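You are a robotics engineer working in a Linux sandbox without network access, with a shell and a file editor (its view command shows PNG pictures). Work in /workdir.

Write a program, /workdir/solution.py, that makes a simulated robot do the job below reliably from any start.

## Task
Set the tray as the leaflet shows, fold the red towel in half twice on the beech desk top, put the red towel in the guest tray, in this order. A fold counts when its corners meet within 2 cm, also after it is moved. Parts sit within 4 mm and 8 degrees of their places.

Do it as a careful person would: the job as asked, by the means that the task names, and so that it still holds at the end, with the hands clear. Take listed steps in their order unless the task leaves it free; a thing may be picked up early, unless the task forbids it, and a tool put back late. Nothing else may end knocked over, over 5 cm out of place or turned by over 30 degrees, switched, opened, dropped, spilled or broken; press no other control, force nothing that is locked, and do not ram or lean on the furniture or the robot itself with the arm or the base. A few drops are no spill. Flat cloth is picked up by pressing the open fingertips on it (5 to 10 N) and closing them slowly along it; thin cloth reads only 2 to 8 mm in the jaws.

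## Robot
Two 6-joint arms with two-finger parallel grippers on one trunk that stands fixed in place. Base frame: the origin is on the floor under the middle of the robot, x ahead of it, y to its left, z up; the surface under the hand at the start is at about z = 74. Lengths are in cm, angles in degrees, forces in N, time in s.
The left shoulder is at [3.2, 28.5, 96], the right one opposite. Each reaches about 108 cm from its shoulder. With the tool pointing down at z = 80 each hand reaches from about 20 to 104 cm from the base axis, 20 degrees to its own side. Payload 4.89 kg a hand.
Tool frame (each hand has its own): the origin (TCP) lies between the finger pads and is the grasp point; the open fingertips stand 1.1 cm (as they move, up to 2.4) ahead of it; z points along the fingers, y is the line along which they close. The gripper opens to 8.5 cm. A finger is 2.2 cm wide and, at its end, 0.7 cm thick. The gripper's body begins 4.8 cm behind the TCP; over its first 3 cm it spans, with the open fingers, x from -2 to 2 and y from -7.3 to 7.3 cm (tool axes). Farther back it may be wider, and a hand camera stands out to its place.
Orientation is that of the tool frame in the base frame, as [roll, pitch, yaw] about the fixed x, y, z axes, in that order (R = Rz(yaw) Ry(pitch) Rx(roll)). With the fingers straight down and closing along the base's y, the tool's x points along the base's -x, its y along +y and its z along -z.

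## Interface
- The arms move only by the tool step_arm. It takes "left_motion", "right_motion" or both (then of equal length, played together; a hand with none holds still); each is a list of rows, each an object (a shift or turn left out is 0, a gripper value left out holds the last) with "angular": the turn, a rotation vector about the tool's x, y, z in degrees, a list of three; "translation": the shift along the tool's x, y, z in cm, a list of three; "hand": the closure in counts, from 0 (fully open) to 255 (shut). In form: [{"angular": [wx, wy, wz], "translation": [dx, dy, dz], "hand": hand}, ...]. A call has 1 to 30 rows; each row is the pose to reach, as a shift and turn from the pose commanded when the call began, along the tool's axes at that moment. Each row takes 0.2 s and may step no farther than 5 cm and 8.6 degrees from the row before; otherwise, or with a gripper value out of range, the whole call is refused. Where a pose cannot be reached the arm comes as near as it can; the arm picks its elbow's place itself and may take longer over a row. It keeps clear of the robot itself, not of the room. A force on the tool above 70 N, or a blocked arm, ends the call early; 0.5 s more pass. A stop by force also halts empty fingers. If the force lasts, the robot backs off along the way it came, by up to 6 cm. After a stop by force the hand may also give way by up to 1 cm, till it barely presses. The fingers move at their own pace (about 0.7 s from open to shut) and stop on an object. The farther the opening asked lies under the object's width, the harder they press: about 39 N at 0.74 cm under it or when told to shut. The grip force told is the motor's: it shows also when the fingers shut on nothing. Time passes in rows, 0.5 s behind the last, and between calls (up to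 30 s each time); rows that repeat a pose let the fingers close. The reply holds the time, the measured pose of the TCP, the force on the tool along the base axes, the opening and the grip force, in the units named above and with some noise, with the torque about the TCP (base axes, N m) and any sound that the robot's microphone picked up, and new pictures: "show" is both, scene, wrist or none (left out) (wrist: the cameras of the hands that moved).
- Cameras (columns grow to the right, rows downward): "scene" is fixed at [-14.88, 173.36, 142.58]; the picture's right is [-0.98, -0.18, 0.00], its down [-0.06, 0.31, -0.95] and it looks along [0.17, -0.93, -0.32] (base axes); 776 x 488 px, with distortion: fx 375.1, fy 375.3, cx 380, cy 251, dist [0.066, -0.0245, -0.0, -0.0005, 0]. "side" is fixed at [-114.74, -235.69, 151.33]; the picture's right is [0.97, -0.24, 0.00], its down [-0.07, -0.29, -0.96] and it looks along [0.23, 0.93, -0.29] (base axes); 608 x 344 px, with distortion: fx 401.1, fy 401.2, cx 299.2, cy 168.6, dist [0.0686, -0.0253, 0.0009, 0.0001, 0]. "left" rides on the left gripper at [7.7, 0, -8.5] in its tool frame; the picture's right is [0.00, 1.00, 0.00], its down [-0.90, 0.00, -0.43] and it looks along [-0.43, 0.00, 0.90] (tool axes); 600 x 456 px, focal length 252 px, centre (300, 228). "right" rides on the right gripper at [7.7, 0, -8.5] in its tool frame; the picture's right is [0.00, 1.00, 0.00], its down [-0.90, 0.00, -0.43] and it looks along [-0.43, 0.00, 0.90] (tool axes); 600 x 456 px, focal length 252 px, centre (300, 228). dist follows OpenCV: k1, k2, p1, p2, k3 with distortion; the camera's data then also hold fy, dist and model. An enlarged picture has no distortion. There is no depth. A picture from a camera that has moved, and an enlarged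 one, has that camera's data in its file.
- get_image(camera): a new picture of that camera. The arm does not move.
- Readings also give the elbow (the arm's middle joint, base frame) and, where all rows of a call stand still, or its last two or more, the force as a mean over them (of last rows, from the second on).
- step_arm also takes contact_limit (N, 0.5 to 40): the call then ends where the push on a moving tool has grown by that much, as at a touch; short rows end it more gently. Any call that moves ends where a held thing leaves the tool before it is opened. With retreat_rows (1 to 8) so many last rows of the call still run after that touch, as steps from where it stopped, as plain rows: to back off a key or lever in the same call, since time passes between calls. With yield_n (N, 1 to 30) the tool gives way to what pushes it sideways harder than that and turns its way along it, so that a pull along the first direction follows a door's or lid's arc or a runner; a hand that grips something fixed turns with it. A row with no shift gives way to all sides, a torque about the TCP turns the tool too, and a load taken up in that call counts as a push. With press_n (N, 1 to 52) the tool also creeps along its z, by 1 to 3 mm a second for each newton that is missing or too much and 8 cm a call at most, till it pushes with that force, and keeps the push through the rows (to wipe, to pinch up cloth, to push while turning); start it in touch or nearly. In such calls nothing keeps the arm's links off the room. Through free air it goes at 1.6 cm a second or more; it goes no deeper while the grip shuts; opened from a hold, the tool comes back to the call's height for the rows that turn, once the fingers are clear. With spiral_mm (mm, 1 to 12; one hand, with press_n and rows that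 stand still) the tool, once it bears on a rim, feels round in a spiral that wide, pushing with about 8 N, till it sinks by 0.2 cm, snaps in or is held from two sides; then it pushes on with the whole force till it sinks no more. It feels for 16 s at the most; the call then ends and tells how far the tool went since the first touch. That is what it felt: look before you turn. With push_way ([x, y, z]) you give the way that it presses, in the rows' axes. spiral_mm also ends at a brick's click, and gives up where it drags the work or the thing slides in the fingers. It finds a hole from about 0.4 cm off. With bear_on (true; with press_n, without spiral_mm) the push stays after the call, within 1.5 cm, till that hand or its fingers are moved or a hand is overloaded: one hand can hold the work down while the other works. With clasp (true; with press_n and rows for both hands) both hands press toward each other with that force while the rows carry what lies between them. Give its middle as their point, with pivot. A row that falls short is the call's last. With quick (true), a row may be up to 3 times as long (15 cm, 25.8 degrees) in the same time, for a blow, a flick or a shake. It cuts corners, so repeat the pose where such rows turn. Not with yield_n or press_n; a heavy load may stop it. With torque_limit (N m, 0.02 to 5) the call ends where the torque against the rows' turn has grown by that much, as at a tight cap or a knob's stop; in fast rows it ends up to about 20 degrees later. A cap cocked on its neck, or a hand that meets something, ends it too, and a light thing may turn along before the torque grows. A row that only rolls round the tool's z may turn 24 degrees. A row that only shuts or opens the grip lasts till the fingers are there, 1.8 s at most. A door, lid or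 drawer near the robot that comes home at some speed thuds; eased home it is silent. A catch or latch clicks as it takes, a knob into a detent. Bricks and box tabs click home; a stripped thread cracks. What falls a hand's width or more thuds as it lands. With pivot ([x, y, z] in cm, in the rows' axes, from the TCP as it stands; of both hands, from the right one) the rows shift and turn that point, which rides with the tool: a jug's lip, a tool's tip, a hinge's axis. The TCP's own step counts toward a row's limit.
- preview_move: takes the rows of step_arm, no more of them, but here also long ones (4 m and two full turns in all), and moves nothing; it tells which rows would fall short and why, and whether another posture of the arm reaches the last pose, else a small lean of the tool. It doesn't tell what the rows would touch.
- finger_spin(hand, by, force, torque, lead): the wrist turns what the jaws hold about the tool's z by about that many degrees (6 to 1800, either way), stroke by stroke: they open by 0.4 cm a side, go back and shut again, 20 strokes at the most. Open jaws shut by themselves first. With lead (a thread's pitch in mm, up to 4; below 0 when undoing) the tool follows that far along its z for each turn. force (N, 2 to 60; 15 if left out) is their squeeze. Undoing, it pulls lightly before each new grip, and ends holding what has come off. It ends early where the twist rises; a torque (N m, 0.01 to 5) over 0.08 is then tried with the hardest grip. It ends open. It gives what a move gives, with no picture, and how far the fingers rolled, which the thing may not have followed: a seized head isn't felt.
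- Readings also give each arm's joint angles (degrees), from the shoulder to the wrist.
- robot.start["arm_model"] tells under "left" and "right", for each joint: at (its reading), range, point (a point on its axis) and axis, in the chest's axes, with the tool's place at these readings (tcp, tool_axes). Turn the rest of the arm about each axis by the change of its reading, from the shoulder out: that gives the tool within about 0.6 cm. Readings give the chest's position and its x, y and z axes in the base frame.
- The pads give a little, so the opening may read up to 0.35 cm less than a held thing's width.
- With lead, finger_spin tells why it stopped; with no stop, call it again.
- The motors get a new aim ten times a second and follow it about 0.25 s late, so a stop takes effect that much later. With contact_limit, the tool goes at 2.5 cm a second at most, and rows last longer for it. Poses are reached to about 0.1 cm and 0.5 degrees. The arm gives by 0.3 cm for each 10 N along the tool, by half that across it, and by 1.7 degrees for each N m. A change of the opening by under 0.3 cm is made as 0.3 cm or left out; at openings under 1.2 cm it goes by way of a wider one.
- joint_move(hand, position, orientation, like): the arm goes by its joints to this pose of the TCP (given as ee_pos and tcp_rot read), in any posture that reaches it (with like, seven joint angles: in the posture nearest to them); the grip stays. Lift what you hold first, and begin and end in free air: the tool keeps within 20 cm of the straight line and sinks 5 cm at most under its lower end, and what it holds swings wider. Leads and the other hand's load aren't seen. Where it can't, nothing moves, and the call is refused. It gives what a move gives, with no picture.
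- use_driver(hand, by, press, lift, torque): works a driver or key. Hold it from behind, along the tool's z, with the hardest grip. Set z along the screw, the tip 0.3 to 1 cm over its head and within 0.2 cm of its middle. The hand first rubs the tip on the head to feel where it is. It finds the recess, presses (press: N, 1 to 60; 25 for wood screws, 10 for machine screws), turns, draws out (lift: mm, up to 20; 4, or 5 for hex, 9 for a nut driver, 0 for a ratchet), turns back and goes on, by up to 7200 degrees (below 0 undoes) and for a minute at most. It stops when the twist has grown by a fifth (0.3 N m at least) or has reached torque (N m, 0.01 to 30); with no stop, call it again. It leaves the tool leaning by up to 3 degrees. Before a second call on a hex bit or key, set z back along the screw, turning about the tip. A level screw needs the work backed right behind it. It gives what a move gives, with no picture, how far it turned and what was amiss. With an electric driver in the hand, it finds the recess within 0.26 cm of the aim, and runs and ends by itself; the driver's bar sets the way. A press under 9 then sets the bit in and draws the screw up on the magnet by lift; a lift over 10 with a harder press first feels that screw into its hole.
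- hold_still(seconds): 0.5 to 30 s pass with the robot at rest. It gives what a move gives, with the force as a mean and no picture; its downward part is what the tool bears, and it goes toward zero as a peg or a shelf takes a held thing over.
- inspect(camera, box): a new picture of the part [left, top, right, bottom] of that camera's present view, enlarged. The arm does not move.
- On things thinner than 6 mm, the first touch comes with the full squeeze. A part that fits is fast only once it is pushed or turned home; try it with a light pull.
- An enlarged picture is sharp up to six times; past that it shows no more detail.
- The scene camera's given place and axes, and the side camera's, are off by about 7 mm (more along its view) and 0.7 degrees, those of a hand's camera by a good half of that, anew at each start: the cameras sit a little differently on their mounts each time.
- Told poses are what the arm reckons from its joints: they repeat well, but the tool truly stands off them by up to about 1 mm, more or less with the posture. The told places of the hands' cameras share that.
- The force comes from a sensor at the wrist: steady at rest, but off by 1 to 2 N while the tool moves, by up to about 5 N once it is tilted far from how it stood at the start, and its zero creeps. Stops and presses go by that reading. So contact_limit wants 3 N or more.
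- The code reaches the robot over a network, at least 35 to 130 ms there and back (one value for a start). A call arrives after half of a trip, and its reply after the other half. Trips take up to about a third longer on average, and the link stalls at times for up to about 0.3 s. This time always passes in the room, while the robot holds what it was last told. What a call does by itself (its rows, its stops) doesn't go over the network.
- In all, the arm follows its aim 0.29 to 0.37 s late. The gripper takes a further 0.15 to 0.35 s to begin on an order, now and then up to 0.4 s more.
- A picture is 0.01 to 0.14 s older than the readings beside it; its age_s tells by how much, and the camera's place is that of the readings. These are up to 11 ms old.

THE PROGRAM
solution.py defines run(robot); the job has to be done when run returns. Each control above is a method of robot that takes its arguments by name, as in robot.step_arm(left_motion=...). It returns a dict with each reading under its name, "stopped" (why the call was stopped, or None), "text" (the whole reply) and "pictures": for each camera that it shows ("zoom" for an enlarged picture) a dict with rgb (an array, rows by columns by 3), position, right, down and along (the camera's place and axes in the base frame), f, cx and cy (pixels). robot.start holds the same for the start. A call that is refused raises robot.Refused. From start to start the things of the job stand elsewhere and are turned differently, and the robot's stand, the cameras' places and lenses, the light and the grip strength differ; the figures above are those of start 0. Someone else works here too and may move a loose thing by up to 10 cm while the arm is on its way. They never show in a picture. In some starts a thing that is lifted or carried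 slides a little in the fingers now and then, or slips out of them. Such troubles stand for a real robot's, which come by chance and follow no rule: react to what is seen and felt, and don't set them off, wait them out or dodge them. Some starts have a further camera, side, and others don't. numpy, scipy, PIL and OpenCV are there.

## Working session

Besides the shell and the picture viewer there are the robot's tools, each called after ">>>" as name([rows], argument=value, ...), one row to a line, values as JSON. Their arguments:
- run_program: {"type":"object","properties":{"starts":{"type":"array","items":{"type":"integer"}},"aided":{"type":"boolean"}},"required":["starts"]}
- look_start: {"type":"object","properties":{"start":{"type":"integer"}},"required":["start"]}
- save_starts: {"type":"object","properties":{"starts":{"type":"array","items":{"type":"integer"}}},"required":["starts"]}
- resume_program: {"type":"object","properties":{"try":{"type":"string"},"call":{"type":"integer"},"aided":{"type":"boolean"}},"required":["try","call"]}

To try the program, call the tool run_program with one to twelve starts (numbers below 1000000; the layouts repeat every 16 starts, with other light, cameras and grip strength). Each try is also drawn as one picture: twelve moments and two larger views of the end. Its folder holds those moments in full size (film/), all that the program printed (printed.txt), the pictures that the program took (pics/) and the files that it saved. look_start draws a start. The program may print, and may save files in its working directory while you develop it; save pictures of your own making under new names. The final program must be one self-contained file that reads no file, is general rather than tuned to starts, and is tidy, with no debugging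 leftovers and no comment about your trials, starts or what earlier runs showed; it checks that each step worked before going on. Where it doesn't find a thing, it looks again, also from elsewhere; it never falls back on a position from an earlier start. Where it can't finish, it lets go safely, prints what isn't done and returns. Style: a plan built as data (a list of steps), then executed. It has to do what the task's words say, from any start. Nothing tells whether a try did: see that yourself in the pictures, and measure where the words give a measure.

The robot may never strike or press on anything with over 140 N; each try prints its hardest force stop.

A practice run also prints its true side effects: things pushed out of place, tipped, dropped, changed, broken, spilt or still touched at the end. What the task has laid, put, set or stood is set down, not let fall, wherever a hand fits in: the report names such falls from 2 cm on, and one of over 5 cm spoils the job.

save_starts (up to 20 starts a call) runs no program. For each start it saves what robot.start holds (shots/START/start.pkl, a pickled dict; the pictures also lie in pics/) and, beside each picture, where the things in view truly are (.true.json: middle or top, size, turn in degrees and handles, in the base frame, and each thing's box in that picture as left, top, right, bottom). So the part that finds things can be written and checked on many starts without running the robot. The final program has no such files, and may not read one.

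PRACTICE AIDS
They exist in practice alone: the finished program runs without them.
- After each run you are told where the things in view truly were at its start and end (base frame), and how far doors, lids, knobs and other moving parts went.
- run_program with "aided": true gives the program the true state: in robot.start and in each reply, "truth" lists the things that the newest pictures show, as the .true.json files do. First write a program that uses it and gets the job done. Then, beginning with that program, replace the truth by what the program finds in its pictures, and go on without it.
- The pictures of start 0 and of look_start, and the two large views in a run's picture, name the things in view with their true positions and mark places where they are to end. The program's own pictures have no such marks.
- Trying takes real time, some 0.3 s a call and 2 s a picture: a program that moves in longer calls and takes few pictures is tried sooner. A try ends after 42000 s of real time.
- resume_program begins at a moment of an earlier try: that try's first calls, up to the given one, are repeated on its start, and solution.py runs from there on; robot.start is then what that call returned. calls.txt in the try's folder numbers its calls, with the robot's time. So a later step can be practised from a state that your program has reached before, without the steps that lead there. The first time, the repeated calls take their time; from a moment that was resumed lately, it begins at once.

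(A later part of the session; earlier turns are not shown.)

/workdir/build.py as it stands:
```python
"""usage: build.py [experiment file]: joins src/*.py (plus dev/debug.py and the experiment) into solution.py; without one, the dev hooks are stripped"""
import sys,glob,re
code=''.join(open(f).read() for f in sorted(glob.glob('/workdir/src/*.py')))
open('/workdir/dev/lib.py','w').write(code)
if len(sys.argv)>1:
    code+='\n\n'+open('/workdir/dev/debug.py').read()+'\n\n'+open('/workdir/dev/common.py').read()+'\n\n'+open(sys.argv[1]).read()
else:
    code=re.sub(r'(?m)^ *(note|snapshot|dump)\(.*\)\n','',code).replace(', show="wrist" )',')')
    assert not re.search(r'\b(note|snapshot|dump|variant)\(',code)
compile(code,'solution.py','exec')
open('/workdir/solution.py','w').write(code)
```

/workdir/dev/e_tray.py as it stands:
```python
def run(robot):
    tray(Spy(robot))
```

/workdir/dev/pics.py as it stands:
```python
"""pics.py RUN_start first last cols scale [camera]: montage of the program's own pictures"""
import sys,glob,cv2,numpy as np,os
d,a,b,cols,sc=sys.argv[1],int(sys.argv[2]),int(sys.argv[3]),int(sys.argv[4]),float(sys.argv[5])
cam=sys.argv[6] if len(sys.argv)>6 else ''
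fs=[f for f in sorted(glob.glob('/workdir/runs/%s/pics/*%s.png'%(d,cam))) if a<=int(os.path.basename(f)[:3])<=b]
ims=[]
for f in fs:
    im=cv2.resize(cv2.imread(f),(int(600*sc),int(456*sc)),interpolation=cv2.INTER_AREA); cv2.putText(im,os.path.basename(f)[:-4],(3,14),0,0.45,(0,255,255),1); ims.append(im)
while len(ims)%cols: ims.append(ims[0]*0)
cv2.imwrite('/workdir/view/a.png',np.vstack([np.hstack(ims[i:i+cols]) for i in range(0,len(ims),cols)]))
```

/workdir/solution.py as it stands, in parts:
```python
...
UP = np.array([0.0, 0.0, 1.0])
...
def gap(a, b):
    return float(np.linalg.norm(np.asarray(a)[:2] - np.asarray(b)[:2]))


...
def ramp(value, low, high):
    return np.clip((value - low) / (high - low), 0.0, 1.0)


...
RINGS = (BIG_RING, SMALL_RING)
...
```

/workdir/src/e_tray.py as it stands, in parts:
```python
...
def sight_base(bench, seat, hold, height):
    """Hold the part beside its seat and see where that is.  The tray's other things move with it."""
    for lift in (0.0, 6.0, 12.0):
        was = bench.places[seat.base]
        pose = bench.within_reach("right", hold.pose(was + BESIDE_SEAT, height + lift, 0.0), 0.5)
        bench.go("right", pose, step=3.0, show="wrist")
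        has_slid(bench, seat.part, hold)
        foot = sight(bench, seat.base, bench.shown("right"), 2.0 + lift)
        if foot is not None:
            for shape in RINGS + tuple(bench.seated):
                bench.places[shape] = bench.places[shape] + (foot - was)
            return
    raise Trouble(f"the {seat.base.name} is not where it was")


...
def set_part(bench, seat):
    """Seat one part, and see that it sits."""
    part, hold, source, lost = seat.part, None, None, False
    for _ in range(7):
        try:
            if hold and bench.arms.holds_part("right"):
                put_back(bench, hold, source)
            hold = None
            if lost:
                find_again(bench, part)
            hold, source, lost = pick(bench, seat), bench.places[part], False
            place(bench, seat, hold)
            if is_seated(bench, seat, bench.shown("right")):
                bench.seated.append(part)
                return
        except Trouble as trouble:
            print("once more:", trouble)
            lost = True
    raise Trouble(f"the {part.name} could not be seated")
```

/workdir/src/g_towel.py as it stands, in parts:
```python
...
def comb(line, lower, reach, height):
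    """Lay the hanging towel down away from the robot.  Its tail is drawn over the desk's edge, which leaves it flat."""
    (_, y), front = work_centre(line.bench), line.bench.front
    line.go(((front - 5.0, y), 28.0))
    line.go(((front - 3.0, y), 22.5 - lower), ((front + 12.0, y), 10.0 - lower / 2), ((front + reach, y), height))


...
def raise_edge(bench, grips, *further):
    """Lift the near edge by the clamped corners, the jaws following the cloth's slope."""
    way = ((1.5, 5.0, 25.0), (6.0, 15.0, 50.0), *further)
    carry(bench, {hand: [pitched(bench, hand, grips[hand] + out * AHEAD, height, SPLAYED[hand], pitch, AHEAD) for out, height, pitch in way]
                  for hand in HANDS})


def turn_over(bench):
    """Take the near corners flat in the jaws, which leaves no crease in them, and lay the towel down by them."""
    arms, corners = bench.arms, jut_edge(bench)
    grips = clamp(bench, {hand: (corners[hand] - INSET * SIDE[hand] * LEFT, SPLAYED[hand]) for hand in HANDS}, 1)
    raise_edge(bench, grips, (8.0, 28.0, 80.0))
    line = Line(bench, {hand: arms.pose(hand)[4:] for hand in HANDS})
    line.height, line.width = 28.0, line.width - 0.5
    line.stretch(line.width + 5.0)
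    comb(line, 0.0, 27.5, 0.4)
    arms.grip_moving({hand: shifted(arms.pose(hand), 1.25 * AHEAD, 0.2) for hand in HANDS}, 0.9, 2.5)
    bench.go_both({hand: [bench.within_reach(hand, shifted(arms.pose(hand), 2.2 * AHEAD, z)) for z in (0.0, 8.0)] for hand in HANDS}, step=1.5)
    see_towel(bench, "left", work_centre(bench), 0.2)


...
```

```bash
cd /workdir && mkdir -p dev/old/src_062 && cp src/*.py dev/old/src_062/ && cp runs/062_start160/solution.py dev/old/solution_062.py && python - <<'E'
p='src/e_tray.py'; s=open(p).read()
old='''            for shape in RINGS + tuple(bench.seated):
                bench.places[shape] = bench.places[shape] + (foot - was)
'''
new='''            trust = 0.25 + 0.75 * ramp(gap(foot, was), 0.2, 0.5)  # a picture's small errors must not add up along the stack
            for shape in RINGS + tuple(bench.seated):
                bench.places[shape] = bench.places[shape] + trust * (foot - was)
'''
assert old in s; s=s.replace(old,new)
old='''                bench.seated.append(part)
'''
new='''                bench.places[part] = bench.places[seat.base] + seat.rise * UP
                bench.seated.append(part)
'''
assert old in s; s=s.replace(old,new); open(p,'w').write(s)
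p='src/g_towel.py'; s=open(p).read()
s=s.replace("raise_edge(bench, grips, (8.0, 28.0, 80.0))","raise_edge(bench, grips, (8.0, 28.0, 100.0))")
s=s.replace("comb(line, 0.0, 27.5, 0.4)","comb(line, 0.0, 26.8, 2.0)")
open(p,'w').write(s)
E
python build.py dev/e_all.py && python dev/mock.py 57.3 -45 1 | tail -22 | cut -c1-200; python dev/mock.py 62.3 -40.5 2 | tail -22 | cut -c1-200; grep -c "flat? share" runs/061*/log.txt
```

```text
spread the towel out True 78
smooth its corners True 121
fold it in half True 168
fold it in half again True 209
  joint right (np.float64(3.3), 3, [51.7, -9.3, 75.1]) 97 quart
  !! right [58.9 -0.3 97.9] 140 [46. -3.] 33.9 stage quart
  !! right [ 59.3   0.4 100.3] 142 [43. -6.] 31.2 stage quart
lay it in the tray True 244
[-1.  1.] [-0.47  0.47 -0.74]
[-1. -1.] [-0.47 -0.47 -0.74]
[ 1. -1.] [ 0.47 -0.47 -0.74]
[1. 1.] [ 0.47  0.47 -0.74]
spread the towel out True 78
smooth its corners True 121
fold it in half True 168
fold it in half again True 209
  !! right [64.2  0.3 99.9] 142 [44. -5.] 28.3 stage quart
lay it in the tray True 244
[-1.  1.] [-0.47  0.47 -0.74]
[-1. -1.] [-0.44 -0.44 -0.79]
[ 1. -1.] [ 0.47 -0.47 -0.74]
[1. 1.] [ 0.47  0.47 -0.74]
runs/061_start148/log.txt:2
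runs/061_start149/log.txt:2
runs/061_start150/log.txt:2
runs/061_start151/log.txt:3
runs/061_start152/log.txt:2
runs/061_start153/log.txt:2
runs/061_start154/log.txt:3
runs/061_start155/log.txt:2
runs/061_start156/log.txt:2
runs/061_start157/log.txt:2
runs/061_start158/log.txt:9
runs/061_start159/log.txt:2
```

>>> run_program(starts=[172,173,174,175,176,177,178,179,180,181,182,183], aided=true)

```text
start 172: the program ran to its end; ended at 708 s after 257 calls; force stops 0; side effects: none; picture: runs/063_start172/film.png
truly, at the start (base frame, cm): clay cup middle [82.0, -17.1, 77.6], turned -37.0 degrees; tea strainer middle [90.6, -7.4, 76.4], turned -94.0 degrees; clay lid middle [72.0, -10.8, 75.5], turned 74.0 degrees; sugar pot middle [64.0, -23.6, 76.8], turned -155.0 degrees; red towel middle [78.2, 21.3, 76.1], its own corners [[72.0, 18.8, 74.1], [78.0, 11.3, 74.1], [82.8, 35.0, 74.1], [69.2, 23.8, 74.1]], 29% lying open; beech desk top top [87.8, -6.0, 74.0], turned -90.0 degrees; guest tray top [74.0, -40.5, 74.5], turned -90.0 degrees; guest tray middle [79.6, -40.5, 75.0], turned -90.0 degrees
truly, at the end (base frame, cm): clay cup middle [92.1, -45.1, 78.1], turned -41.0 degrees; tea strainer middle [92.0, -45.1, 80.1], turned -97.0 degrees; clay lid middle [92.1, -45.1, 83.4], turned 74.0 degrees; sugar pot middle [92.0, -35.6, 77.3], turned -149.0 degrees; red towel middle [74.0, -41.3, 75.3], its own corners [[64.0, -35.5, 74.8], [64.5, -35.6, 74.9], [64.3, -35.4, 75.1], [64.3, -35.4, 76.2]], 24% lying open; beech desk top top [87.8, -6.0, 74.0], turned -90.0 degrees; guest tray top [74.0, -40.5, 74.5], turned -90.0 degrees; guest tray middle [79.6, -40.5, 75.0], turned -90.0 degrees

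start 173: the program ran to its end; ended at 420 s after 171 calls; force stops 0; side effects: none; picture: runs/063_start173/film.png
truly, at the start (base frame, cm): clay cup middle [84.1, -1.3, 77.6], turned 124.0 degrees; tea strainer middle [72.6, 2.6, 76.4], turned -61.0 degrees; clay lid middle [72.5, -18.4, 75.5], turned 6.0 degrees; sugar pot middle [83.2, -11.5, 76.8], turned 102.0 degrees; red towel middle [77.0, 26.1, 75.9], its own corners [[69.7, 25.3, 74.3], [73.7, 16.1, 74.1], [89.7, 36.4, 74.1], [72.5, 31.1, 74.7]], 31% lying open; beech desk top top [87.8, -1.0, 74.0], turned -90.0 degrees; guest tray top [74.0, -35.5, 74.5], turned -90.0 degrees; guest tray middle [79.6, -35.5, 75.0], turned -90.0 degrees
truly, at the end (base frame, cm): clay cup middle [92.1, -40.0, 78.1], turned 103.0 degrees; tea strainer middle [92.1, -40.0, 80.1], turned -61.0 degrees; clay lid middle [92.2, -40.0, 83.4], turned 6.0 degrees; sugar pot middle [92.0, -30.5, 77.3], turned 106.0 degrees; red towel middle [74.1, -35.9, 75.2], its own corners [[64.1, -29.5, 74.6], [64.6, -30.3, 74.8], [64.5, -29.8, 75.0], [64.5, -29.6, 75.1]], 25% lying open; beech desk top top [87.8, -1.0, 74.0], turned -90.0 degrees; guest tray top [74.0, -35.5, 74.5], turned -90.0 degrees; guest tray middle [79.6, -35.5, 75.0], turned -90.0 degrees

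start 174: the program ran to its end; ended at 623 s after 233 calls; force stops 0; side effects: none; picture: runs/063_start174/film.png
truly, at the start (base frame, cm): clay cup middle [64.3, -3.0, 77.6], turned -98.0 degrees; tea strainer middle [69.6, -14.8, 76.4], turned -72.0 degrees; clay lid middle [80.1, -14.7, 75.5], turned 71.0 degrees; sugar pot middle [91.7, -22.8, 76.8], turned 68.0 degrees; red towel middle [79.4, 18.8, 76.2], its own corners [[73.5, 21.8, 74.1], [75.7, 12.5, 74.1], [92.3, 24.4, 74.1], [73.7, 23.8, 74.1]], 26% lying open; beech desk top top [87.8, -6.0, 74.0], turned -90.0 degrees; guest tray top [74.0, -40.5, 74.5], turned -90.0 degrees; guest tray middle [79.6, -40.5, 75.0], turned -90.0 degrees
truly, at the end (base frame, cm): clay cup middle [92.1, -45.0, 78.1], turned -99.0 degrees; tea strainer middle [92.0, -44.9, 80.1], turned -72.0 degrees; clay lid middle [92.1, -44.9, 83.4], turned 71.0 degrees; sugar pot middle [92.1, -35.4, 77.3], turned 74.0 degrees; red towel middle [73.9, -40.3, 75.0], its own corners [[64.2, -34.2, 75.2], [64.5, -34.4, 75.0], [63.9, -34.8, 75.0], [64.0, -34.1, 75.0]], 26% lying open; beech desk top top [87.8, -6.0, 74.0], turned -90.0 degrees; guest tray top [74.0, -40.5, 74.5], turned -90.0 degrees; guest tray middle [79.6, -40.5, 75.0], turned -90.0 degrees
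setback in 'spread the towel out': the towel is not in the right hand

start 175: the program ran to its end; ended at 558 s after 218 calls; force stops 0; side effects: none; picture: runs/063_start175/film.png
truly, at the start (base frame, cm): clay cup middle [91.0, -3.0, 77.6], turned -171.0 degrees; tea strainer middle [77.9, -11.0, 76.4], turned -62.0 degrees; clay lid middle [81.6, 0.3, 75.5], turned 166.0 degrees; sugar pot middle [86.2, -14.8, 76.8], turned 110.0 degrees; red towel middle [87.2, 32.0, 75.6], its own corners [[81.0, 31.5, 74.8], [84.6, 22.3, 74.1], [100.3, 44.1, 74.1], [87.1, 48.9, 74.1]], 37% lying open; beech desk top top [92.8, 4.0, 74.0], turned -90.0 degrees; guest tray top [79.0, -30.5, 74.5], turned -90.0 degrees
truly, at the end (base frame, cm): clay cup middle [97.1, -35.1, 78.1], turned -171.0 degrees; tea strainer middle [97.2, -35.1, 80.1], turned -61.0 degrees; clay lid middle [97.3, -35.1, 83.4], turned 166.0 degrees; sugar pot middle [97.0, -25.5, 77.3], turned 115.0 degrees; red towel middle [78.8, -31.0, 75.3], its own corners [[69.8, -24.8, 75.2], [69.6, -24.6, 75.4], [68.9, -24.3, 74.6], [69.1, -25.0, 74.9]], 25% lying open; beech desk top top [92.8, 4.0, 74.0], turned -90.0 degrees; guest tray top [79.0, -30.5, 74.5], turned -90.0 degrees; guest tray middle [84.6, -30.5, 75.0], turned -90.0 degrees

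start 176: the program ran to its end; ended at 409 s after 165 calls; force stops 0; side effects: none; picture: runs/063_start176/film.png
truly, at the start (base frame, cm): clay cup middle [91.3, -10.9, 77.6], turned -79.0 degrees; tea strainer middle [79.3, -21.7, 76.4], turned -9.0 degrees; clay lid middle [60.8, -13.8, 75.5], turned -113.0 degrees; sugar pot middle [68.9, -14.8, 76.8], turned -89.0 degrees; red towel middle [72.8, 24.9, 75.5], its own corners [[66.2, 23.9, 74.1], [69.5, 15.1, 74.1], [86.0, 35.8, 74.1], [71.0, 42.4, 74.1]], 42% lying open; beech desk top top [87.8, -6.0, 74.0], turned -90.0 degrees; guest tray top [74.0, -40.5, 74.5], turned -90.0 degrees; guest tray middle [79.6, -40.5, 75.0], turned -90.0 degrees
truly, at the end (base frame, cm): clay cup middle [92.1, -45.0, 78.1], turned -79.0 degrees; tea strainer middle [92.1, -45.0, 80.1], turned -10.0 degrees; clay lid middle [92.1, -45.1, 83.4], turned -113.0 degrees; sugar pot middle [92.0, -35.5, 77.3], turned -83.0 degrees; red towel middle [73.6, -40.9, 75.2], its own corners [[63.7, -35.1, 75.1], [63.6, -35.1, 74.6], [64.4, -34.8, 75.3], [64.1, -34.8, 75.1]], 24% lying open; beech desk top top [87.8, -6.0, 74.0], turned -90.0 degrees; guest tray top [74.0, -40.5, 74.5], turned -90.0 degrees; guest tray middle [79.6, -40.5, 75.0], turned -90.0 degrees

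start 177: the program ran to its end; ended at 412 s after 164 calls; force stops 0; side effects: none; picture: runs/063_start177/film.png
truly, at the start (base frame, cm): clay cup middle [71.5, -27.1, 77.6], turned 155.0 degrees; tea strainer middle [82.7, -26.6, 76.4], turned -173.0 degrees; clay lid middle [64.7, -17.9, 75.5], turned 22.0 degrees; sugar pot middle [87.7, -17.8, 76.8], turned -62.0 degrees; red towel middle [80.9, 11.9, 75.8], its own corners [[72.4, 11.2, 75.2], [78.4, 2.6, 74.1], [93.9, 21.8, 74.1], [77.5, 28.7, 74.1]], 42% lying open; beech desk top top [87.8, -11.0, 74.0], turned -90.0 degrees; guest tray top [74.0, -45.5, 74.5], turned -90.0 degrees; guest tray middle [79.6, -45.5, 75.0], turned -90.0 degrees
truly, at the end (base frame, cm): clay cup middle [92.1, -49.9, 78.1], turned 151.0 degrees; tea strainer middle [92.1, -49.9, 80.1], turned -160.0 degrees; clay lid middle [92.2, -49.8, 83.4], turned 22.0 degrees; sugar pot middle [92.2, -40.4, 77.3], turned -57.0 degrees; red towel middle [73.8, -45.5, 75.2], its own corners [[63.8, -39.4, 74.8], [64.0, -39.9, 74.6], [64.4, -39.1, 75.0], [64.1, -39.3, 74.9]], 26% lying open; beech desk top top [87.8, -11.0, 74.0], turned -90.0 degrees; guest tray top [74.0, -45.5, 74.5], turned -90.0 degrees; guest tray middle [79.6, -45.5, 75.0], turned -90.0 degrees

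start 178: the program ran to its end; ended at 433 s after 172 calls; force stops 0; side effects: none; picture: runs/063_start178/film.png
truly, at the start (base frame, cm): clay cup middle [92.0, -15.7, 77.6], turned 84.0 degrees; tea strainer middle [73.7, -0.6, 76.4], turned 70.0 degrees; clay lid middle [74.0, -18.0, 75.5], turned 50.0 degrees; sugar pot middle [88.1, -7.7, 76.8], turned 123.0 degrees; red towel middle [75.7, 28.5, 75.7], its own corners [[67.7, 24.5, 74.1], [75.7, 18.7, 74.1], [79.2, 41.4, 74.1], [66.3, 33.5, 74.1]], 32% lying open; beech desk top top [87.8, -1.0, 74.0], turned -90.0 degrees; guest tray top [74.0, -35.5, 74.5], turned -90.0 degrees; guest tray middle [79.6, -35.5, 75.0], turned -90.0 degrees
truly, at the end (base frame, cm): clay cup middle [92.1, -40.1, 78.1], turned 95.0 degrees; tea strainer middle [92.1, -40.0, 80.1], turned 71.0 degrees; clay lid middle [92.1, -40.1, 83.4], turned 51.0 degrees; sugar pot middle [92.1, -30.5, 77.3], turned 128.0 degrees; red towel middle [74.3, -35.8, 75.2], its own corners [[64.7, -30.0, 74.8], [64.6, -30.3, 74.6], [64.5, -29.5, 75.3], [64.4, -30.0, 75.0]], 25% lying open; beech desk top top [87.8, -1.0, 74.0], turned -90.0 degrees; guest tray top [74.0, -35.5, 74.5], turned -90.0 degrees; guest tray middle [79.6, -35.5, 75.0], turned -90.0 degrees

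start 179: the program ran to its end; ended at 960 s after 376 calls; force stops 0; side effects: none; picture: runs/063_start179/film.png
truly, at the start (base frame, cm): clay cup middle [82.2, -17.9, 77.6], turned -1.0 degrees; tea strainer middle [72.3, -5.4, 76.4], turned -6.0 degrees; clay lid middle [65.8, -24.4, 75.5], turned 88.0 degrees; sugar pot middle [87.5, -24.8, 76.8], turned 178.0 degrees; red towel middle [78.1, 27.8, 75.8], its own corners [[70.7, 29.1, 74.1], [73.6, 19.3, 74.1], [90.2, 36.5, 74.1], [80.0, 42.7, 74.2]], 33% lying open; beech desk top top [87.8, -6.0, 74.0], turned -90.0 degrees; guest tray top [74.0, -40.5, 74.5], turned -90.0 degrees; guest tray middle [79.6, -40.5, 75.0], turned -90.0 degrees; guest tray leaflet middle [104.3, 5.0, 87.3], turned -82.0 degrees
truly, at the end (base frame, cm): clay cup middle [92.1, -45.0, 78.1], turned -1.0 degrees; tea strainer middle [92.1, -45.0, 80.1], turned -10.0 degrees; clay lid middle [92.1, -45.1, 83.4], turned 88.0 degrees; sugar pot middle [92.1, -35.5, 77.3], turned -177.0 degrees; red towel middle [74.4, -40.4, 75.1], its own corners [[64.4, -34.9, 74.7], [64.9, -35.2, 74.9], [64.3, -34.4, 75.1], [64.5, -34.2, 75.1]], 26% lying open; beech desk top top [87.8, -6.0, 74.0], turned -90.0 degrees; guest tray top [74.0, -40.5, 74.5], turned -90.0 degrees; guest tray middle [79.6, -40.5, 75.0], turned -90.0 degrees
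once more: the tea strainer is not where it was
setback in 'fold it in half again': the left hand does not get both layers
setback in 'fold it in half again': the left hand does not get both layers

start 180: the program ran to its end; ended at 442 s after 179 calls; force stops 0; side effects: none; picture: runs/063_start180/film.png
truly, at the start (base frame, cm): clay cup middle [89.7, -16.5, 77.6], turned 9.0 degrees; tea strainer middle [76.1, -21.8, 76.4], turned -131.0 degrees; clay lid middle [64.5, -9.8, 75.5], turned 168.0 degrees; sugar pot middle [78.2, -13.1, 76.8], turned -149.0 degrees; red towel middle [78.2, 17.1, 75.7], its own corners [[71.7, 15.3, 74.1], [76.5, 7.4, 74.1], [88.9, 26.3, 74.1], [73.6, 33.4, 74.1]], 36% lying open; beech desk top top [87.8, -6.0, 74.0], turned -90.0 degrees; guest tray top [74.0, -40.5, 74.5], turned -90.0 degrees; guest tray middle [79.6, -40.5, 75.0], turned -90.0 degrees
truly, at the end (base frame, cm): clay cup middle [92.0, -45.1, 78.1], turned 11.0 degrees; tea strainer middle [92.0, -45.1, 80.1], turned -151.0 degrees; clay lid middle [92.0, -45.2, 83.4], turned 169.0 degrees; sugar pot middle [92.0, -35.6, 77.3], turned -146.0 degrees; red towel middle [73.5, -40.9, 75.1], its own corners [[63.5, -34.9, 74.7], [63.6, -34.7, 74.6], [64.2, -34.2, 75.3], [64.1, -34.7, 74.8]], 25% lying open; beech desk top top [87.8, -6.0, 74.0], turned -90.0 degrees; guest tray top [74.0, -40.5, 74.5], turned -90.0 degrees; guest tray middle [79.6, -40.5, 75.0], turned -90.0 degrees

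start 181: the program ran to its end; ended at 661 s after 266 calls; force stops 0; side effects: none; picture: runs/063_start181/film.png
truly, at the start (base frame, cm): clay cup middle [84.5, -23.9, 77.6], turned -34.0 degrees; tea strainer middle [74.6, -9.5, 76.4], turned -85.0 degrees; clay lid middle [71.9, -18.8, 75.5], turned 94.0 degrees; sugar pot middle [83.0, -13.6, 76.8], turned 22.0 degrees; red towel middle [81.9, 25.1, 75.9], its own corners [[73.5, 22.8, 74.1], [80.5, 15.5, 74.1], [90.8, 37.2, 74.1], [75.0, 34.7, 75.5]], 31% lying open; beech desk top top [87.8, -6.0, 74.0], turned -90.0 degrees; guest tray top [74.0, -40.5, 74.5], turned -90.0 degrees; guest tray middle [79.6, -40.5, 75.0], turned -90.0 degrees
truly, at the end (base frame, cm): clay cup middle [92.2, -44.9, 78.1], turned -24.0 degrees; tea strainer middle [92.1, -44.8, 80.1], turned -85.0 degrees; clay lid middle [92.2, -44.8, 83.4], turned 94.0 degrees; sugar pot middle [92.0, -35.4, 77.3], turned 27.0 degrees; red towel middle [73.4, -40.6, 74.9], its own corners [[64.3, -34.2, 76.3], [64.6, -34.3, 76.0], [63.5, -34.7, 75.9], [63.6, -34.4, 74.6]], 27% lying open; beech desk top top [87.8, -6.0, 74.0], turned -90.0 degrees; guest tray top [74.0, -40.5, 74.5], turned -90.0 degrees; guest tray middle [79.6, -40.5, 75.0], turned -90.0 degrees

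start 182: the program ran to its end; ended at 484 s after 201 calls; force stops 0; side effects: none; picture: runs/063_start182/film.png
truly, at the start (base frame, cm): clay cup middle [89.5, -15.3, 77.6], turned 175.0 degrees; tea strainer middle [89.2, -4.9, 76.4], turned 32.0 degrees; clay lid middle [69.2, -18.0, 75.5], turned -125.0 degrees; sugar pot middle [79.1, -23.5, 76.8], turned -153.0 degrees; red towel middle [81.5, 23.8, 75.7], its own corners [[74.1, 16.3, 74.1], [84.9, 15.6, 74.1], [86.3, 40.2, 74.1], [69.9, 29.2, 74.1]], 37% lying open; beech desk top top [92.8, -6.0, 74.0], turned -90.0 degrees; guest tray top [79.0, -40.5, 74.5], turned -90.0 degrees; guest tray middle [84.6, -40.5, 75.0], turned -90.0 degrees
truly, at the end (base frame, cm): clay cup middle [97.2, -45.0, 78.1], turned -154.0 degrees; tea strainer middle [97.1, -45.0, 80.1], turned 32.0 degrees; clay lid middle [97.1, -44.9, 83.4], turned -125.0 degrees; sugar pot middle [97.1, -35.4, 77.3], turned -148.0 degrees; red towel middle [79.4, -40.6, 75.3], its own corners [[69.6, -34.3, 74.6], [70.0, -35.1, 74.9], [69.2, -35.1, 75.1], [69.6, -34.6, 75.1]], 26% lying open; beech desk top top [92.8, -6.0, 74.0], turned -90.0 degrees; guest tray top [79.0, -40.5, 74.5], turned -90.0 degrees; guest tray middle [84.6, -40.5, 75.0], turned -90.0 degrees

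start 183: the program ran to its end; ended at 408 s after 164 calls; force stops 0; side effects: none; picture: runs/063_start183/film.png
truly, at the start (base frame, cm): clay cup middle [77.9, -9.0, 77.6], turned 172.0 degrees; tea strainer middle [74.5, 1.7, 76.4], turned -169.0 degrees; clay lid middle [67.6, -20.4, 75.5], turned 95.0 degrees; sugar pot middle [86.2, -10.3, 76.8], turned 37.0 degrees; red towel middle [77.7, 31.7, 75.9], its own corners [[68.5, 29.3, 74.4], [75.3, 21.2, 74.1], [89.0, 43.5, 74.1], [72.0, 47.5, 74.1]], 37% lying open; beech desk top top [87.8, -1.0, 74.0], turned -90.0 degrees; guest tray top [74.0, -35.5, 74.5], turned -90.0 degrees; guest tray middle [79.6, -35.5, 75.0], turned -90.0 degrees
truly, at the end (base frame, cm): clay cup middle [92.1, -40.0, 78.1], turned 173.0 degrees; tea strainer middle [92.1, -40.0, 80.1], turned -169.0 degrees; clay lid middle [92.2, -40.0, 83.4], turned 96.0 degrees; sugar pot middle [92.0, -30.5, 77.3], turned 42.0 degrees; red towel middle [73.8, -35.7, 74.9], its own corners [[63.8, -29.9, 74.9], [64.1, -29.4, 74.6], [64.1, -29.5, 75.1], [64.3, -29.5, 74.9]], 27% lying open; beech desk top top [87.8, -1.0, 74.0], turned -90.0 degrees; guest tray top [74.0, -35.5, 74.5], turned -90.0 degrees; guest tray middle [79.6, -35.5, 75.0], turned -90.0 degrees
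```

```bash
cd /workdir && python dev/q4.py 063; python dev/parts.py 063 | tail -6; for s in 172 174 175 179 181 182; do echo == $s; grep -n "STEP\|SETBACK\|curls\|corners \[\|flat? \|scooped\|tails" runs/063_start$s/log.txt | sed -n '6,$p' | cut -c1-150 | sed 's/np.float64//g; s/array//g'; done | head -150
```

```text
063_start172 z0 Rb 0.7 Rt 1.2 Lt 0.8 Lb 1.3 | F2 3.5 xy 1.2 x -1.2 z -1.6 +0.3 +0.5 +1.8 | END 1.4 xy 0.5 z 0.2 0.3 0.5 1.6
063_start173 z0 Rb 0.0 Rt 0.0 Lt 0.0 Lb 0.0 | F2 1.0 xy 0.9 x -1.9 z -0.3 -0.1 +0.0 +0.4 | END 1.0 xy 0.9 z 0.0 0.2 0.4 0.5
063_start174 z0 Rb 0.0 Rt 0.4 Lt 0.7 Lb 0.1 | F2 1.0 xy 0.9 x -2.3 z -0.3 +0.4 +0.3 +0.6 | END 0.7 xy 0.7 z 0.4 0.4 0.4 0.6
063_start175 z0 Rb 0.0 Rt 0.0 Lt 0.3 Lb 0.2 | F2 1.7 xy 0.8 x -2.0 z -0.6 -0.3 +0.9 +1.0 | END 1.2 xy 1.0 z 0.0 0.3 0.6 0.8
063_start176 z0 Rb 0.1 Rt 0.1 Lt 0.0 Lb 0.0 | F2 1.0 xy 0.7 x -1.5 z -0.1 +0.1 +0.1 +0.7 | END 1.1 xy 0.9 z 0.0 0.5 0.5 0.7
063_start177 z0 Rb 0.4 Rt 0.1 Lt 0.0 Lb 0.0 | F2 1.2 xy 0.5 x -2.0 z -0.6 -0.2 +0.4 +0.5 | END 1.0 xy 0.9 z 0.0 0.2 0.3 0.4
063_start178 z0 Rb 0.2 Rt 0.2 Lt 0.2 Lb 0.4 | F2 1.6 xy 0.7 x -1.8 z -0.3 +0.0 +0.1 +1.1 | END 1.1 xy 0.8 z 0.0 0.2 0.4 0.7
063_start179 z0 Rb 1.2 Rt 0.0 Lt 0.0 Lb 0.0
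    z0 Rb 0.0 Rt 0.0 Lt 0.0 Lb 0.0 | F2 1.3 xy 1.0 x -2.6 z -1.1 -0.8 -0.4 -0.3 | END 1.1 xy 1.1 z 0.1 0.3 0.5 0.5
063_start180 z0 Rb 0.1 Rt 0.0 Lt 0.5 Lb 0.3 | F2 1.5 xy 0.9 x -2.3 z -0.9 -0.5 -0.4 +0.4 | END 1.2 xy 1.0 z 0.0 0.1 0.2 0.7
063_start181 z0 Rb 0.4 Rt 1.1 Lt 0.0 Lb 0.5 | F2 2.4 xy 1.2 x -1.9 z -0.9 +0.5 +1.1 +1.4 | END 1.8 xy 1.2 z 0.0 1.3 1.4 1.7
063_start182 z0 Rb 0.0 Rt 0.9 Lt 0.0 Lb 0.0 | F2 1.8 xy 1.0 x -2.4 z -0.9 +0.3 +0.7 +0.8 | END 1.0 xy 0.9 z 0.0 0.3 0.5 0.5
063_start183 z0 Rb 0.1 Rt 0.9 Lt 0.0 Lb 0.0 | F2 1.4 xy 0.9 x -2.2 z -0.9 +0.3 +0.3 +0.4 | END 0.7 xy 0.6 z 0.0 0.3 0.3 0.5
rms [[0.05, 0.07], [0.06, 0.09], [0.09, 0.13], [0.08, 0.07]] max [0.14 0.2  0.22 0.14]
aim mean [[-0.04, 0.02], [-0.04, 0.02], [-0.01, -0.0]] sd [[0.05, 0.06], [0.06, 0.13], [0.06, 0.14]]
true-aim mean [[0.05, -0.03], [0.02, -0.01], [0.05, -0.0]] sd [[0.07, 0.06], [0.07, 0.06], [0.09, 0.09]]
aim-base true mean [[-0.05, 0.04], [0.01, -0.01]] sd [[0.05, 0.07], [0.07, 0.08]]
above-base true mean [[-0.05, 0.03], [-0.02, 0.01]] sd [[0.06, 0.05], [0.07, 0.03]]
survey ring [-0.04  0.01] [0.05 0.07]
== 172
92:STEP spread the towel out
284:STEP smooth its corners
285:      corners [(-0.37), (-0.0)]
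313:      corners [(-0.01), (-0.18), (0.19), (0.01)]
315:   flat? share 0.99 [27.1 38.8]
317:      corners [(-0.01), (-0.18), (0.19), (0.01)]
319:   curls [(0.88), (0.98)]
320:   flat? share 0.99 [27.1 38.8]
322:      corners [(-0.01), (-0.18), (0.19), (0.01)]
323:STEP fold it in half
334:   corners [([54.49, 25.5 ]), ([ 54.81, -13.38])] stripe -0.47
355:   tails [26.5 26.5] [([-1.55, -0.44]), ([-1.44, -0.56])]
360:   tails [28.1 27.9] [([ 0.15, -0.19]), ([ 0.11, -0.56])]
372:STEP fold it in half again
373:   corners [([55.33, 29.62]), ([55.27, -9.25])]
390:   scooped 0.44
404:STEP lay it in the tray
== 174
88:STEP spread the towel out
115:SETBACK the towel is not in the right hand
121:STEP spread the towel out
237:STEP smooth its corners
238:      corners [(-0.41), (-0.77)]
272:      corners [(-0.31), (0.0), (-0.17), (0.0)]
274:   flat? share 1.00 [27.2 39.1]
276:      corners [(-0.31), (0.0), (-0.17), (0.0)]
278:   curls [(-0.17), (0.37)]
279:   flat? share 1.00 [27.2 39.1]
281:      corners [(-0.31), (0.0), (-0.17), (0.0)]
282:STEP fold it in half
293:   corners [([54.93, 25.75]), ([ 54.63, -13.5 ])] stripe -0.45
313:   tails [26.5 26.5] [([-1.6 , -0.88]), ([ 0.24, -0.87])]
318:   tails [28.1 26.5] [([ 0.35, -0.13]), ([ 0.2 , -0.12])]
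330:STEP fold it in half again
331:   corners [([55.82, 30.  ]), ([55.22, -9.25])]
349:   scooped 0.45
363:STEP lay it in the tray
== 175
88:STEP spread the towel out
219:STEP smooth its corners
220:      corners [(-0.28), (-0.16)]
248:      corners [(-0.0), (-0.08), (0.0), (0.17)]
250:   flat? share 1.00 [27.4 39. ]
252:      corners [(-0.0), (-0.08), (0.0), (0.17)]
254:   curls [(-0.0), (0.17)]
255:   flat? share 1.00 [27.4 39. ]
257:      corners [(-0.0), (-0.08), (0.0), (0.17)]
258:STEP fold it in half
270:   corners [([59.61, 25.5 ]), ([ 59.68, -13.75])] stripe 0.57
290:   tails [26.5 26.5] [([-1.64, -0.25]), ([-1.6 ,  0.13])]
295:   tails [28.1 28.1] [([ 0.21, -0.13]), ([ 0.17, -0.12])]
307:STEP fold it in half again
308:   corners [([59.79, 30.25]), ([60.13, -9.  ])]
326:   scooped 0.6
340:STEP lay it in the tray
== 179
96:STEP spread the towel out
152:STEP smooth its corners
153:      corners [(-0.41), (-0.81)]
187:      corners [(-0.05), (-0.16), (-0.16), (0.13)]
189:   flat? share 1.01 [27.4 39.3]
191:      corners [(-0.05), (-0.16), (-0.16), (0.13)]
193:   curls [(0.9), (-0.01)]
194:   flat? share 1.01 [27.4 39.3]
196:      corners [(-0.05), (-0.16), (-0.16), (0.13)]
197:STEP fold it in half
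208:   corners [([54.68, 25.75]), ([ 54.62, -13.75])] stripe 0.57
228:   tails [26.5 26.5] [([0.11, 0.5 ]), ([0.24, 0.5 ])]
240:STEP fold it in half again
241:   corners [([54.55, 30.75]), ([54.53, -8.38])]
258:   scooped 0.26
267:   scooped 0.26
275:   scooped 0.35
278:SETBACK the left hand does not get both layers
290:STEP fold it in half again
291:   corners [([54.53, 30.75]), ([54.71, -7.75])]
308:   scooped 0.35
317:   scooped 0.26
325:   scooped 0.32
328:SETBACK the left hand does not get both layers
337:STEP spread the towel out
479:STEP smooth its corners
480:      corners [(-1.1), (-0.16)]
514:      corners [(-0.0), (-0.35), (-0.09), (-0.36)]
516:   flat? share 1.00 [27.2 39.2]
518:      corners [(-0.0), (-0.35), (-0.09), (-0.36)]
520:   curls [(0.36), (-0.34)]
521:   flat? share 1.00 [27.2 39.2]
523:      corners [(-0.0), (-0.35), (-0.09), (-0.36)]
524:STEP fold it in half
535:   corners [([54.43, 25.5 ]), ([ 54.44, -13.75])] stripe -0.52
556:   tails [26.5 26.5] [([-2.13, -0.88]), ([-0.09, -1.  ])]
561:   tails [28.6 26.6] [([0.55, 0.12]), ([0.02, 0.13])]
573:STEP fold it in half again
574:   corners [([55.77, 30.5 ]), ([54.38, -9.  ])]
592:   scooped 0.48
606:STEP lay it in the tray
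== 181
96:STEP spread the towel out
221:STEP smooth its corners
222:      corners [(-0.42), (-1.85)]
256:      corners [(-0.17), (0.07), (-1.37), (0.01)]
265:   flat? share 0.99 [27.2 39. ]
267:      corners [(-0.16), (0.22), (-1.67), (-0.04)]
295:      corners [(-0.17), (-1.06), (0.17), (0.35)]
304:   flat? share 1.00 [27.3 38.8]
306:      corners [(-0.18), (-0.71), (0.17), (0.52)]
333:      corners [(-0.18), (0.0), (-0.35), (0.0)]
335:   flat? share 1.00 [27.3 39. ]
337:      corners [(-0.18), (0.0), (-0.35), (0.0)]
339:   curls [(-0.18), (0.35)]
340:   flat? share 1.00 [27.3 39. ]
342:      corners [(-0.18), (0.0), (-0.35), (0.0)]
343:STEP fold it in half
354:   corners [([54.37, 25.75]), ([ 54.29, -13.75])] stripe -0.34
375:   tails [26.5 26.5] [([ 0.28, -0.  ]), ([0.22, 0.  ])]
387:STEP fold it in half again
388:   corners [([54.71, 30.25]), ([54.73, -9.  ])]
405:   scooped 0.64
419:STEP lay it in the tray
== 182
88:STEP spread the towel out
125:STEP smooth its corners
126:      corners [(-0.78), (-0.45)]
160:      corners [(-0.0), (-0.88), (-0.01), (-0.35)]
169:   flat? share 0.98 [26.9 38.8]
171:      corners [(0.0), (-0.71), (-0.01), (-0.18)]
198:      corners [(-0.33), (-0.05), (-0.7), (0.43)]
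200:   flat? share 1.00 [27.3 39.1]
202:      corners [(-0.33), (-0.05), (-0.7), (0.43)]
204:   curls [(0.36), (1.16)]
231:      corners [(-0.09), (-0.53), (-0.01), (-0.17)]
233:   flat? share 1.00 [27.1 39.1]
235:      corners [(-0.09), (-0.53), (-0.01), (-0.17)]
237:   curls [(-0.17), (-0.0)]
238:   flat? share 1.00 [27.1 39.1]
240:      corners [(-0.09), (-0.53), (-0.01), (-0.17)]
241:STEP fold it in half
253:   corners [([59.5 , 25.75]), ([ 59.7 , -13.75])] stripe -0.39
273:   tails [26.5 26.5] [([ 0.47, -0.25]), ([ 0.5 , -0.25])]
285:STEP fold it in half again
286:   corners [([59.71, 29.75]), ([59.63, -9.5 ])]
304:   scooped 0.89
318:STEP lay it in the tray
```

```bash
cd /workdir && sed -n 236,330p runs/063_start179/log.txt | cut -c1-190 | sed 's/np.float64//g; s/array//g' | grep -v "^ *touch" | head -70; python dev/pics.py 063_start179 172 215 5 0.5 left
```

```text
   TRUTH [[54.9,-8.6,73.7],[55.6,-8.3,72.9],[54.6,30.8,73.0],[54.8,30.7,73.6]] sides 1.1 0.6 / 39.3 39.1 diag 39.4 39.0 all 39.41
   folded? share 0.496 [61.6 11.2] [13.3 39.4] 0.2 [13.3 13.5 39.8 39.2] even 0.63
   half left top 13.45 jut 2.70
   half right top 13.97 jut 2.72
STEP fold it in half again
   corners [([54.55, 30.75]), ([54.53, -8.38])]
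#141 669s step_arm t=348.8 | r22 [51.95, 29.16, 75.11] [-107.1, 0.3, -90.2] F[0.2, -2.4, 2.1] o5.50 g0 show=wrist
#142 671s step_arm t=350.1 | r3 [55.74, 29.18, 75.08] [-106.9, -0.2, -90.3] F[-1.2, -3.4, 2.9] o5.50 g0 show=wrist
#143 675s step_arm t=352.2 | r7 [54.96, 29.14, 77.32] [-106.8, -0.2, -90.3] F[0.3, -3.3, 2.2] o5.50 g0 show=wrist
      towel [[54.9, -8.6, 73.7], [55.6, -8.3, 72.9], [54.3, 30.7, 74.8], [54.6, 30.6, 74.9]] 0.51 75.5
#144 677s step_arm t=353.1 | r1 [54.94, 29.15, 77.22] [-107.2, 0.2, -89.8] F[0.9, -3.0, 2.1] o5.50 g0 
#145 680s step_arm t=354.4 | r3 [55.64, 29.15, 77.15] [-107.1, 0.1, -89.9] F[0.2, -3.2, 2.3] o5.50 g0 show=wrist
      towel [[54.9, -8.6, 73.7], [55.6, -8.3, 72.9], [54.4, 30.7, 74.8], [54.7, 30.7, 74.8]] 0.51 75.5
#146 687s step_arm t=357.2 | r10 [54.67, 29.15, 75.27] [-107.1, 0.0, -89.9] F[0.7, -3.2, 2.2] o1.25 g0 
#147 692s step_arm t=358.7 | r2 [54.65, 29.16, 75.29] [-107.0, -0.1, -89.9] F[0.5, -3.0, 2.9] o0.26 g36 show=wrist
      towel [[54.9, -8.6, 73.7], [55.6, -8.3, 72.9], [54.4, 30.7, 75.3], [54.7, 30.6, 75.3]] 0.51 75.5
   clamped [0.26]
#148 701s step_arm t=361.6 | l11 [66.58, 29.8, 77.19] [-177.1, 0.1, 179.8] F[-0.1, -1.0, 0.4] o4.03 g0 show=wrist
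#149 707s step_arm t=363.2 | l4 [66.6, 29.8, 76.35] [-177.2, 0.1, 179.8] F[-1.4, -0.8, 5.7] o4.06 g1 press_n=7.0
#150 715s step_arm t=365.3 | l7 [66.66, 28.5, 76.54] [-177.1, 0.1, 179.9] F[-1.0, 2.5, 7.4] o1.34 g3 press_n=7.0
#151 722s step_arm t=366.8 | l2 [66.62, 28.39, 76.56] [-177.0, 0.2, 179.8] F[-2.3, 0.5, 7.8] o0.26 g14 press_n=7.0
   scooped 0.26
#152 731s step_arm t=368.9 | l7 [66.64, 29.67, 76.28] [-176.7, 0.2, 179.7] F[-0.9, -3.1, 6.2] o4.06 g1 press_n=7.0
#153 735s step_arm t=370.2 | l3 [66.6, 29.7, 80.12] [-176.9, 0.2, 179.7] F[0.0, -0.3, -0.3] o4.03 g0 
#154 742s step_arm t=372.1 | l6 [66.59, 29.91, 77.22] [-175.7, -0.1, -179.8] F[0.5, -0.5, 0.2] o4.03 g0 show=wrist
      towel [[55.0, -8.0, 73.8], [55.5, -7.8, 73.2], [54.4, 30.7, 75.3], [54.7, 30.6, 75.3]] 0.5 75.6
#155 749s step_arm t=373.7 | l4 [66.55, 29.86, 76.39] [-175.9, 0.0, -179.8] F[-1.9, -0.7, 5.2] o4.03 g0 press_n=7.0
#156 758s step_arm t=375.8 | l7 [66.61, 28.62, 76.52] [-175.7, -0.1, -179.6] F[-0.9, 1.9, 7.1] o1.25 g0 press_n=7.0
#157 786s step_arm t=381.7 | l2 [66.58, 28.44, 76.55] [-175.7, -0.1, -179.7] F[-1.0, 0.1, 7.6] o0.26 g9 press_n=7.0
   scooped 0.26
#158 798s step_arm t=383.9 | l7 [66.58, 29.8, 76.26] [-175.5, 0.0, -179.8] F[-0.7, -3.1, 4.1] o4.03 g0 press_n=7.0
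#159 803s step_arm t=385.2 | l3 [66.57, 29.8, 80.1] [-175.6, -0.1, -179.7] F[0.0, -1.2, -0.2] o3.97 g0 
#160 811s step_arm t=387.1 | l6 [66.57, 30.03, 77.16] [-174.2, -0.3, 179.8] F[0.3, -0.6, -0.1] o3.97 g0 show=wrist
#161 817s step_arm t=388.6 | l4 [66.61, 29.91, 76.48] [-174.5, -0.1, 179.8] F[-0.4, 1.0, 6.9] o4.00 g1 press_n=7.0
#162 824s step_arm t=390.8 | l7 [66.61, 28.7, 76.52] [-174.5, -0.3, -179.8] F[-1.1, 3.1, 7.3] o1.31 g1 press_n=7.0
#163 852s step_arm t=396.7 | l2 [66.62, 28.57, 76.53] [-174.3, -0.3, -179.8] F[-2.0, -0.5, 7.3] o0.35 g5 press_n=7.0
   scooped 0.35
#164 861s step_arm t=398.8 | l7 [66.61, 29.86, 76.24] [-174.1, -0.1, -179.9] F[-0.3, -2.3, 3.1] o4.13 g0 press_n=7.0
#165 867s step_arm t=400.1 | l3 [66.59, 29.88, 80.1] [-174.2, -0.1, -179.9] F[0.0, -1.3, -0.5] o4.03 g0 
SETBACK the left hand does not get both layers
#166 873s step_arm t=402.0 | r1 [54.62, 29.16, 75.22] [-107.0, -0.1, -89.9] F[0.6, -3.0, 2.6] o4.96 g0 
#167 879s step_arm t=408.3 | r28 [61.94, -42.0, 101.95] [-180.0, 0.2, 179.9] F[-0.8, -0.1, -0.1] o4.96 g0 
#168 880s step_arm t=409.7 | l1 [66.59, 29.87, 80.12] [-174.2, -0.1, -179.9] F[-0.4, -0.5, -0.1] o5.06 g0 
#169 882s step_arm t=412.2 | l9 [61.96, 42.0, 102.08] [180.0, 0.0, -179.9] F[0.8, -0.5, -0.1] o5.06 g0 
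#170 884s step_arm t=415.7 | l14 [62.02, 41.95, 102.06] [179.9, 0.0, -179.9] F[0.3, -0.6, -0.1] o8.51 g0 | r14 [61.55, 11.15, 111.94] [-179.9, 0.0, 180.0] F[-0.3, 0.4, 0.2] o8.51 g0 show=wri
      towel [[55.0, -8.0, 73.8], [55.5, -7.8, 73.2], [54.4, 30.8, 73.1], [54.6, 30.8, 73.6]] 0.5 75.6
#171 885s inspect camera=right box=[164, 47, 434, 252]
   TRUTH [[55.0,-8.0,73.8],[55.5,-7.8,73.2],[54.4,30.8,73.1],[54.6,30.8,73.6]] sides 0.8 0.5 / 38.8 38.6 diag 38.8 38.6 all 38.81
   folded? share 0.483 [61.6 11.5] [13.3 38.5] 0.4 [13.  13.5 38.5 38.5] even 0.61
   half left top 12.97 jut 2.72
   half right top 13.79 jut 2.54
STEP fold it in half again
   corners [([54.53, 30.75]), ([54.71, -7.75])]
#172 888s step_arm t=420.4 | r19 [51.93, 29.15, 75.12] [-107.1, -0.1, -90.0] F[0.5, -2.6, 2.0] o5.50 g0 show=wrist
#173 890s step_arm t=421.7 | r3 [55.58, 29.13, 75.13] [-107.1, -0.2, -90.0] F[0.5, -3.0, 2.1] o5.50 g0 show=wrist
#174 895s step_arm t=423.8 | r7 [54.84, 29.15, 77.3] [-107.1, -0.1, -90.0] F[0.9, -2.8, 1.7] o5.50 g0 show=wrist
      towel [[55.0, -8.0, 73.8], [55.5, -7.8, 73.2], [54.2, 30.9, 74.7], [54.6, 30.8, 74.8]] 0.5 75.6
#175 898s step_arm t=424.8 | r1 [54.85, 29.18, 77.23] [-107.1, -0.1, -90.0] F[1.3, -3.3, 1.8] o5.50 g0 
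#176 901s step_arm t=426.1 | r3 [55.59, 29.13, 77.18] [-106.8, 0.2, -90.0] F[0.2, -3.0, 2.4] o5.50 g0 show=wrist
      towel [[55.0, -8.0, 73.8], [55.5, -7.8, 73.2], [54.4, 30.9, 74.8], [54.6, 30.8, 74.9]] 0.5 75.6
#177 908s step_arm t=428.8 | r10 [54.62, 29.17, 75.23] [-106.8, 0.1, -90.1] F[1.1, -2.9, 2.2] o1.25 g0 
#178 912s step_arm t=430.5 | r2 [54.64, 29.16, 75.23] [-106.7, 0.1, -90.1] F[1.3, -3.1, 3.2] o0.26 g36 show=wrist
      towel [[55.0, -8.0, 73.8], [55.5, -7.8, 73.2], [54.4, 30.9, 75.3], [54.7, 30.8, 75.3]] 0.5 75.6
   clamped [0.26]
#179 920s step_arm t=432.8 | l8 [66.23, 29.35, 77.15] [-177.3, -0.1, -179.9] F[0.1, -0.5, -0.1] o4.00 g0 show=wrist
#180 926s step_arm t=434.4 | l4 [66.29, 29.3, 76.33] [-177.4, 0.0, -179.9] F[-1.6, -0.9, 7.0] o4.00 g1 press_n=7.0
#181 934s step_arm t=436.5 | l7 [66.31, 28.07, 76.54] [-176.9, -0.1, 179.8] F[-1.7, 2.4, 7.3] o1.22 g0 press_n=7.0
#182 958s step_arm t=442.4 | l2 [66.27, 28.02, 76.55] [-176.9, -0.2, 179.8] F[-3.8, 0.9, 8.2] o0.35 g5 press_n=7.0
   scooped 0.35
#183 967s step_arm t=444.5 | l7 [66.25, 29.32, 76.38] [-176.9, 0.0, 179.7] F[-0.1, -2.0, 2.0] o3.97 g0 press_n=7.0
```

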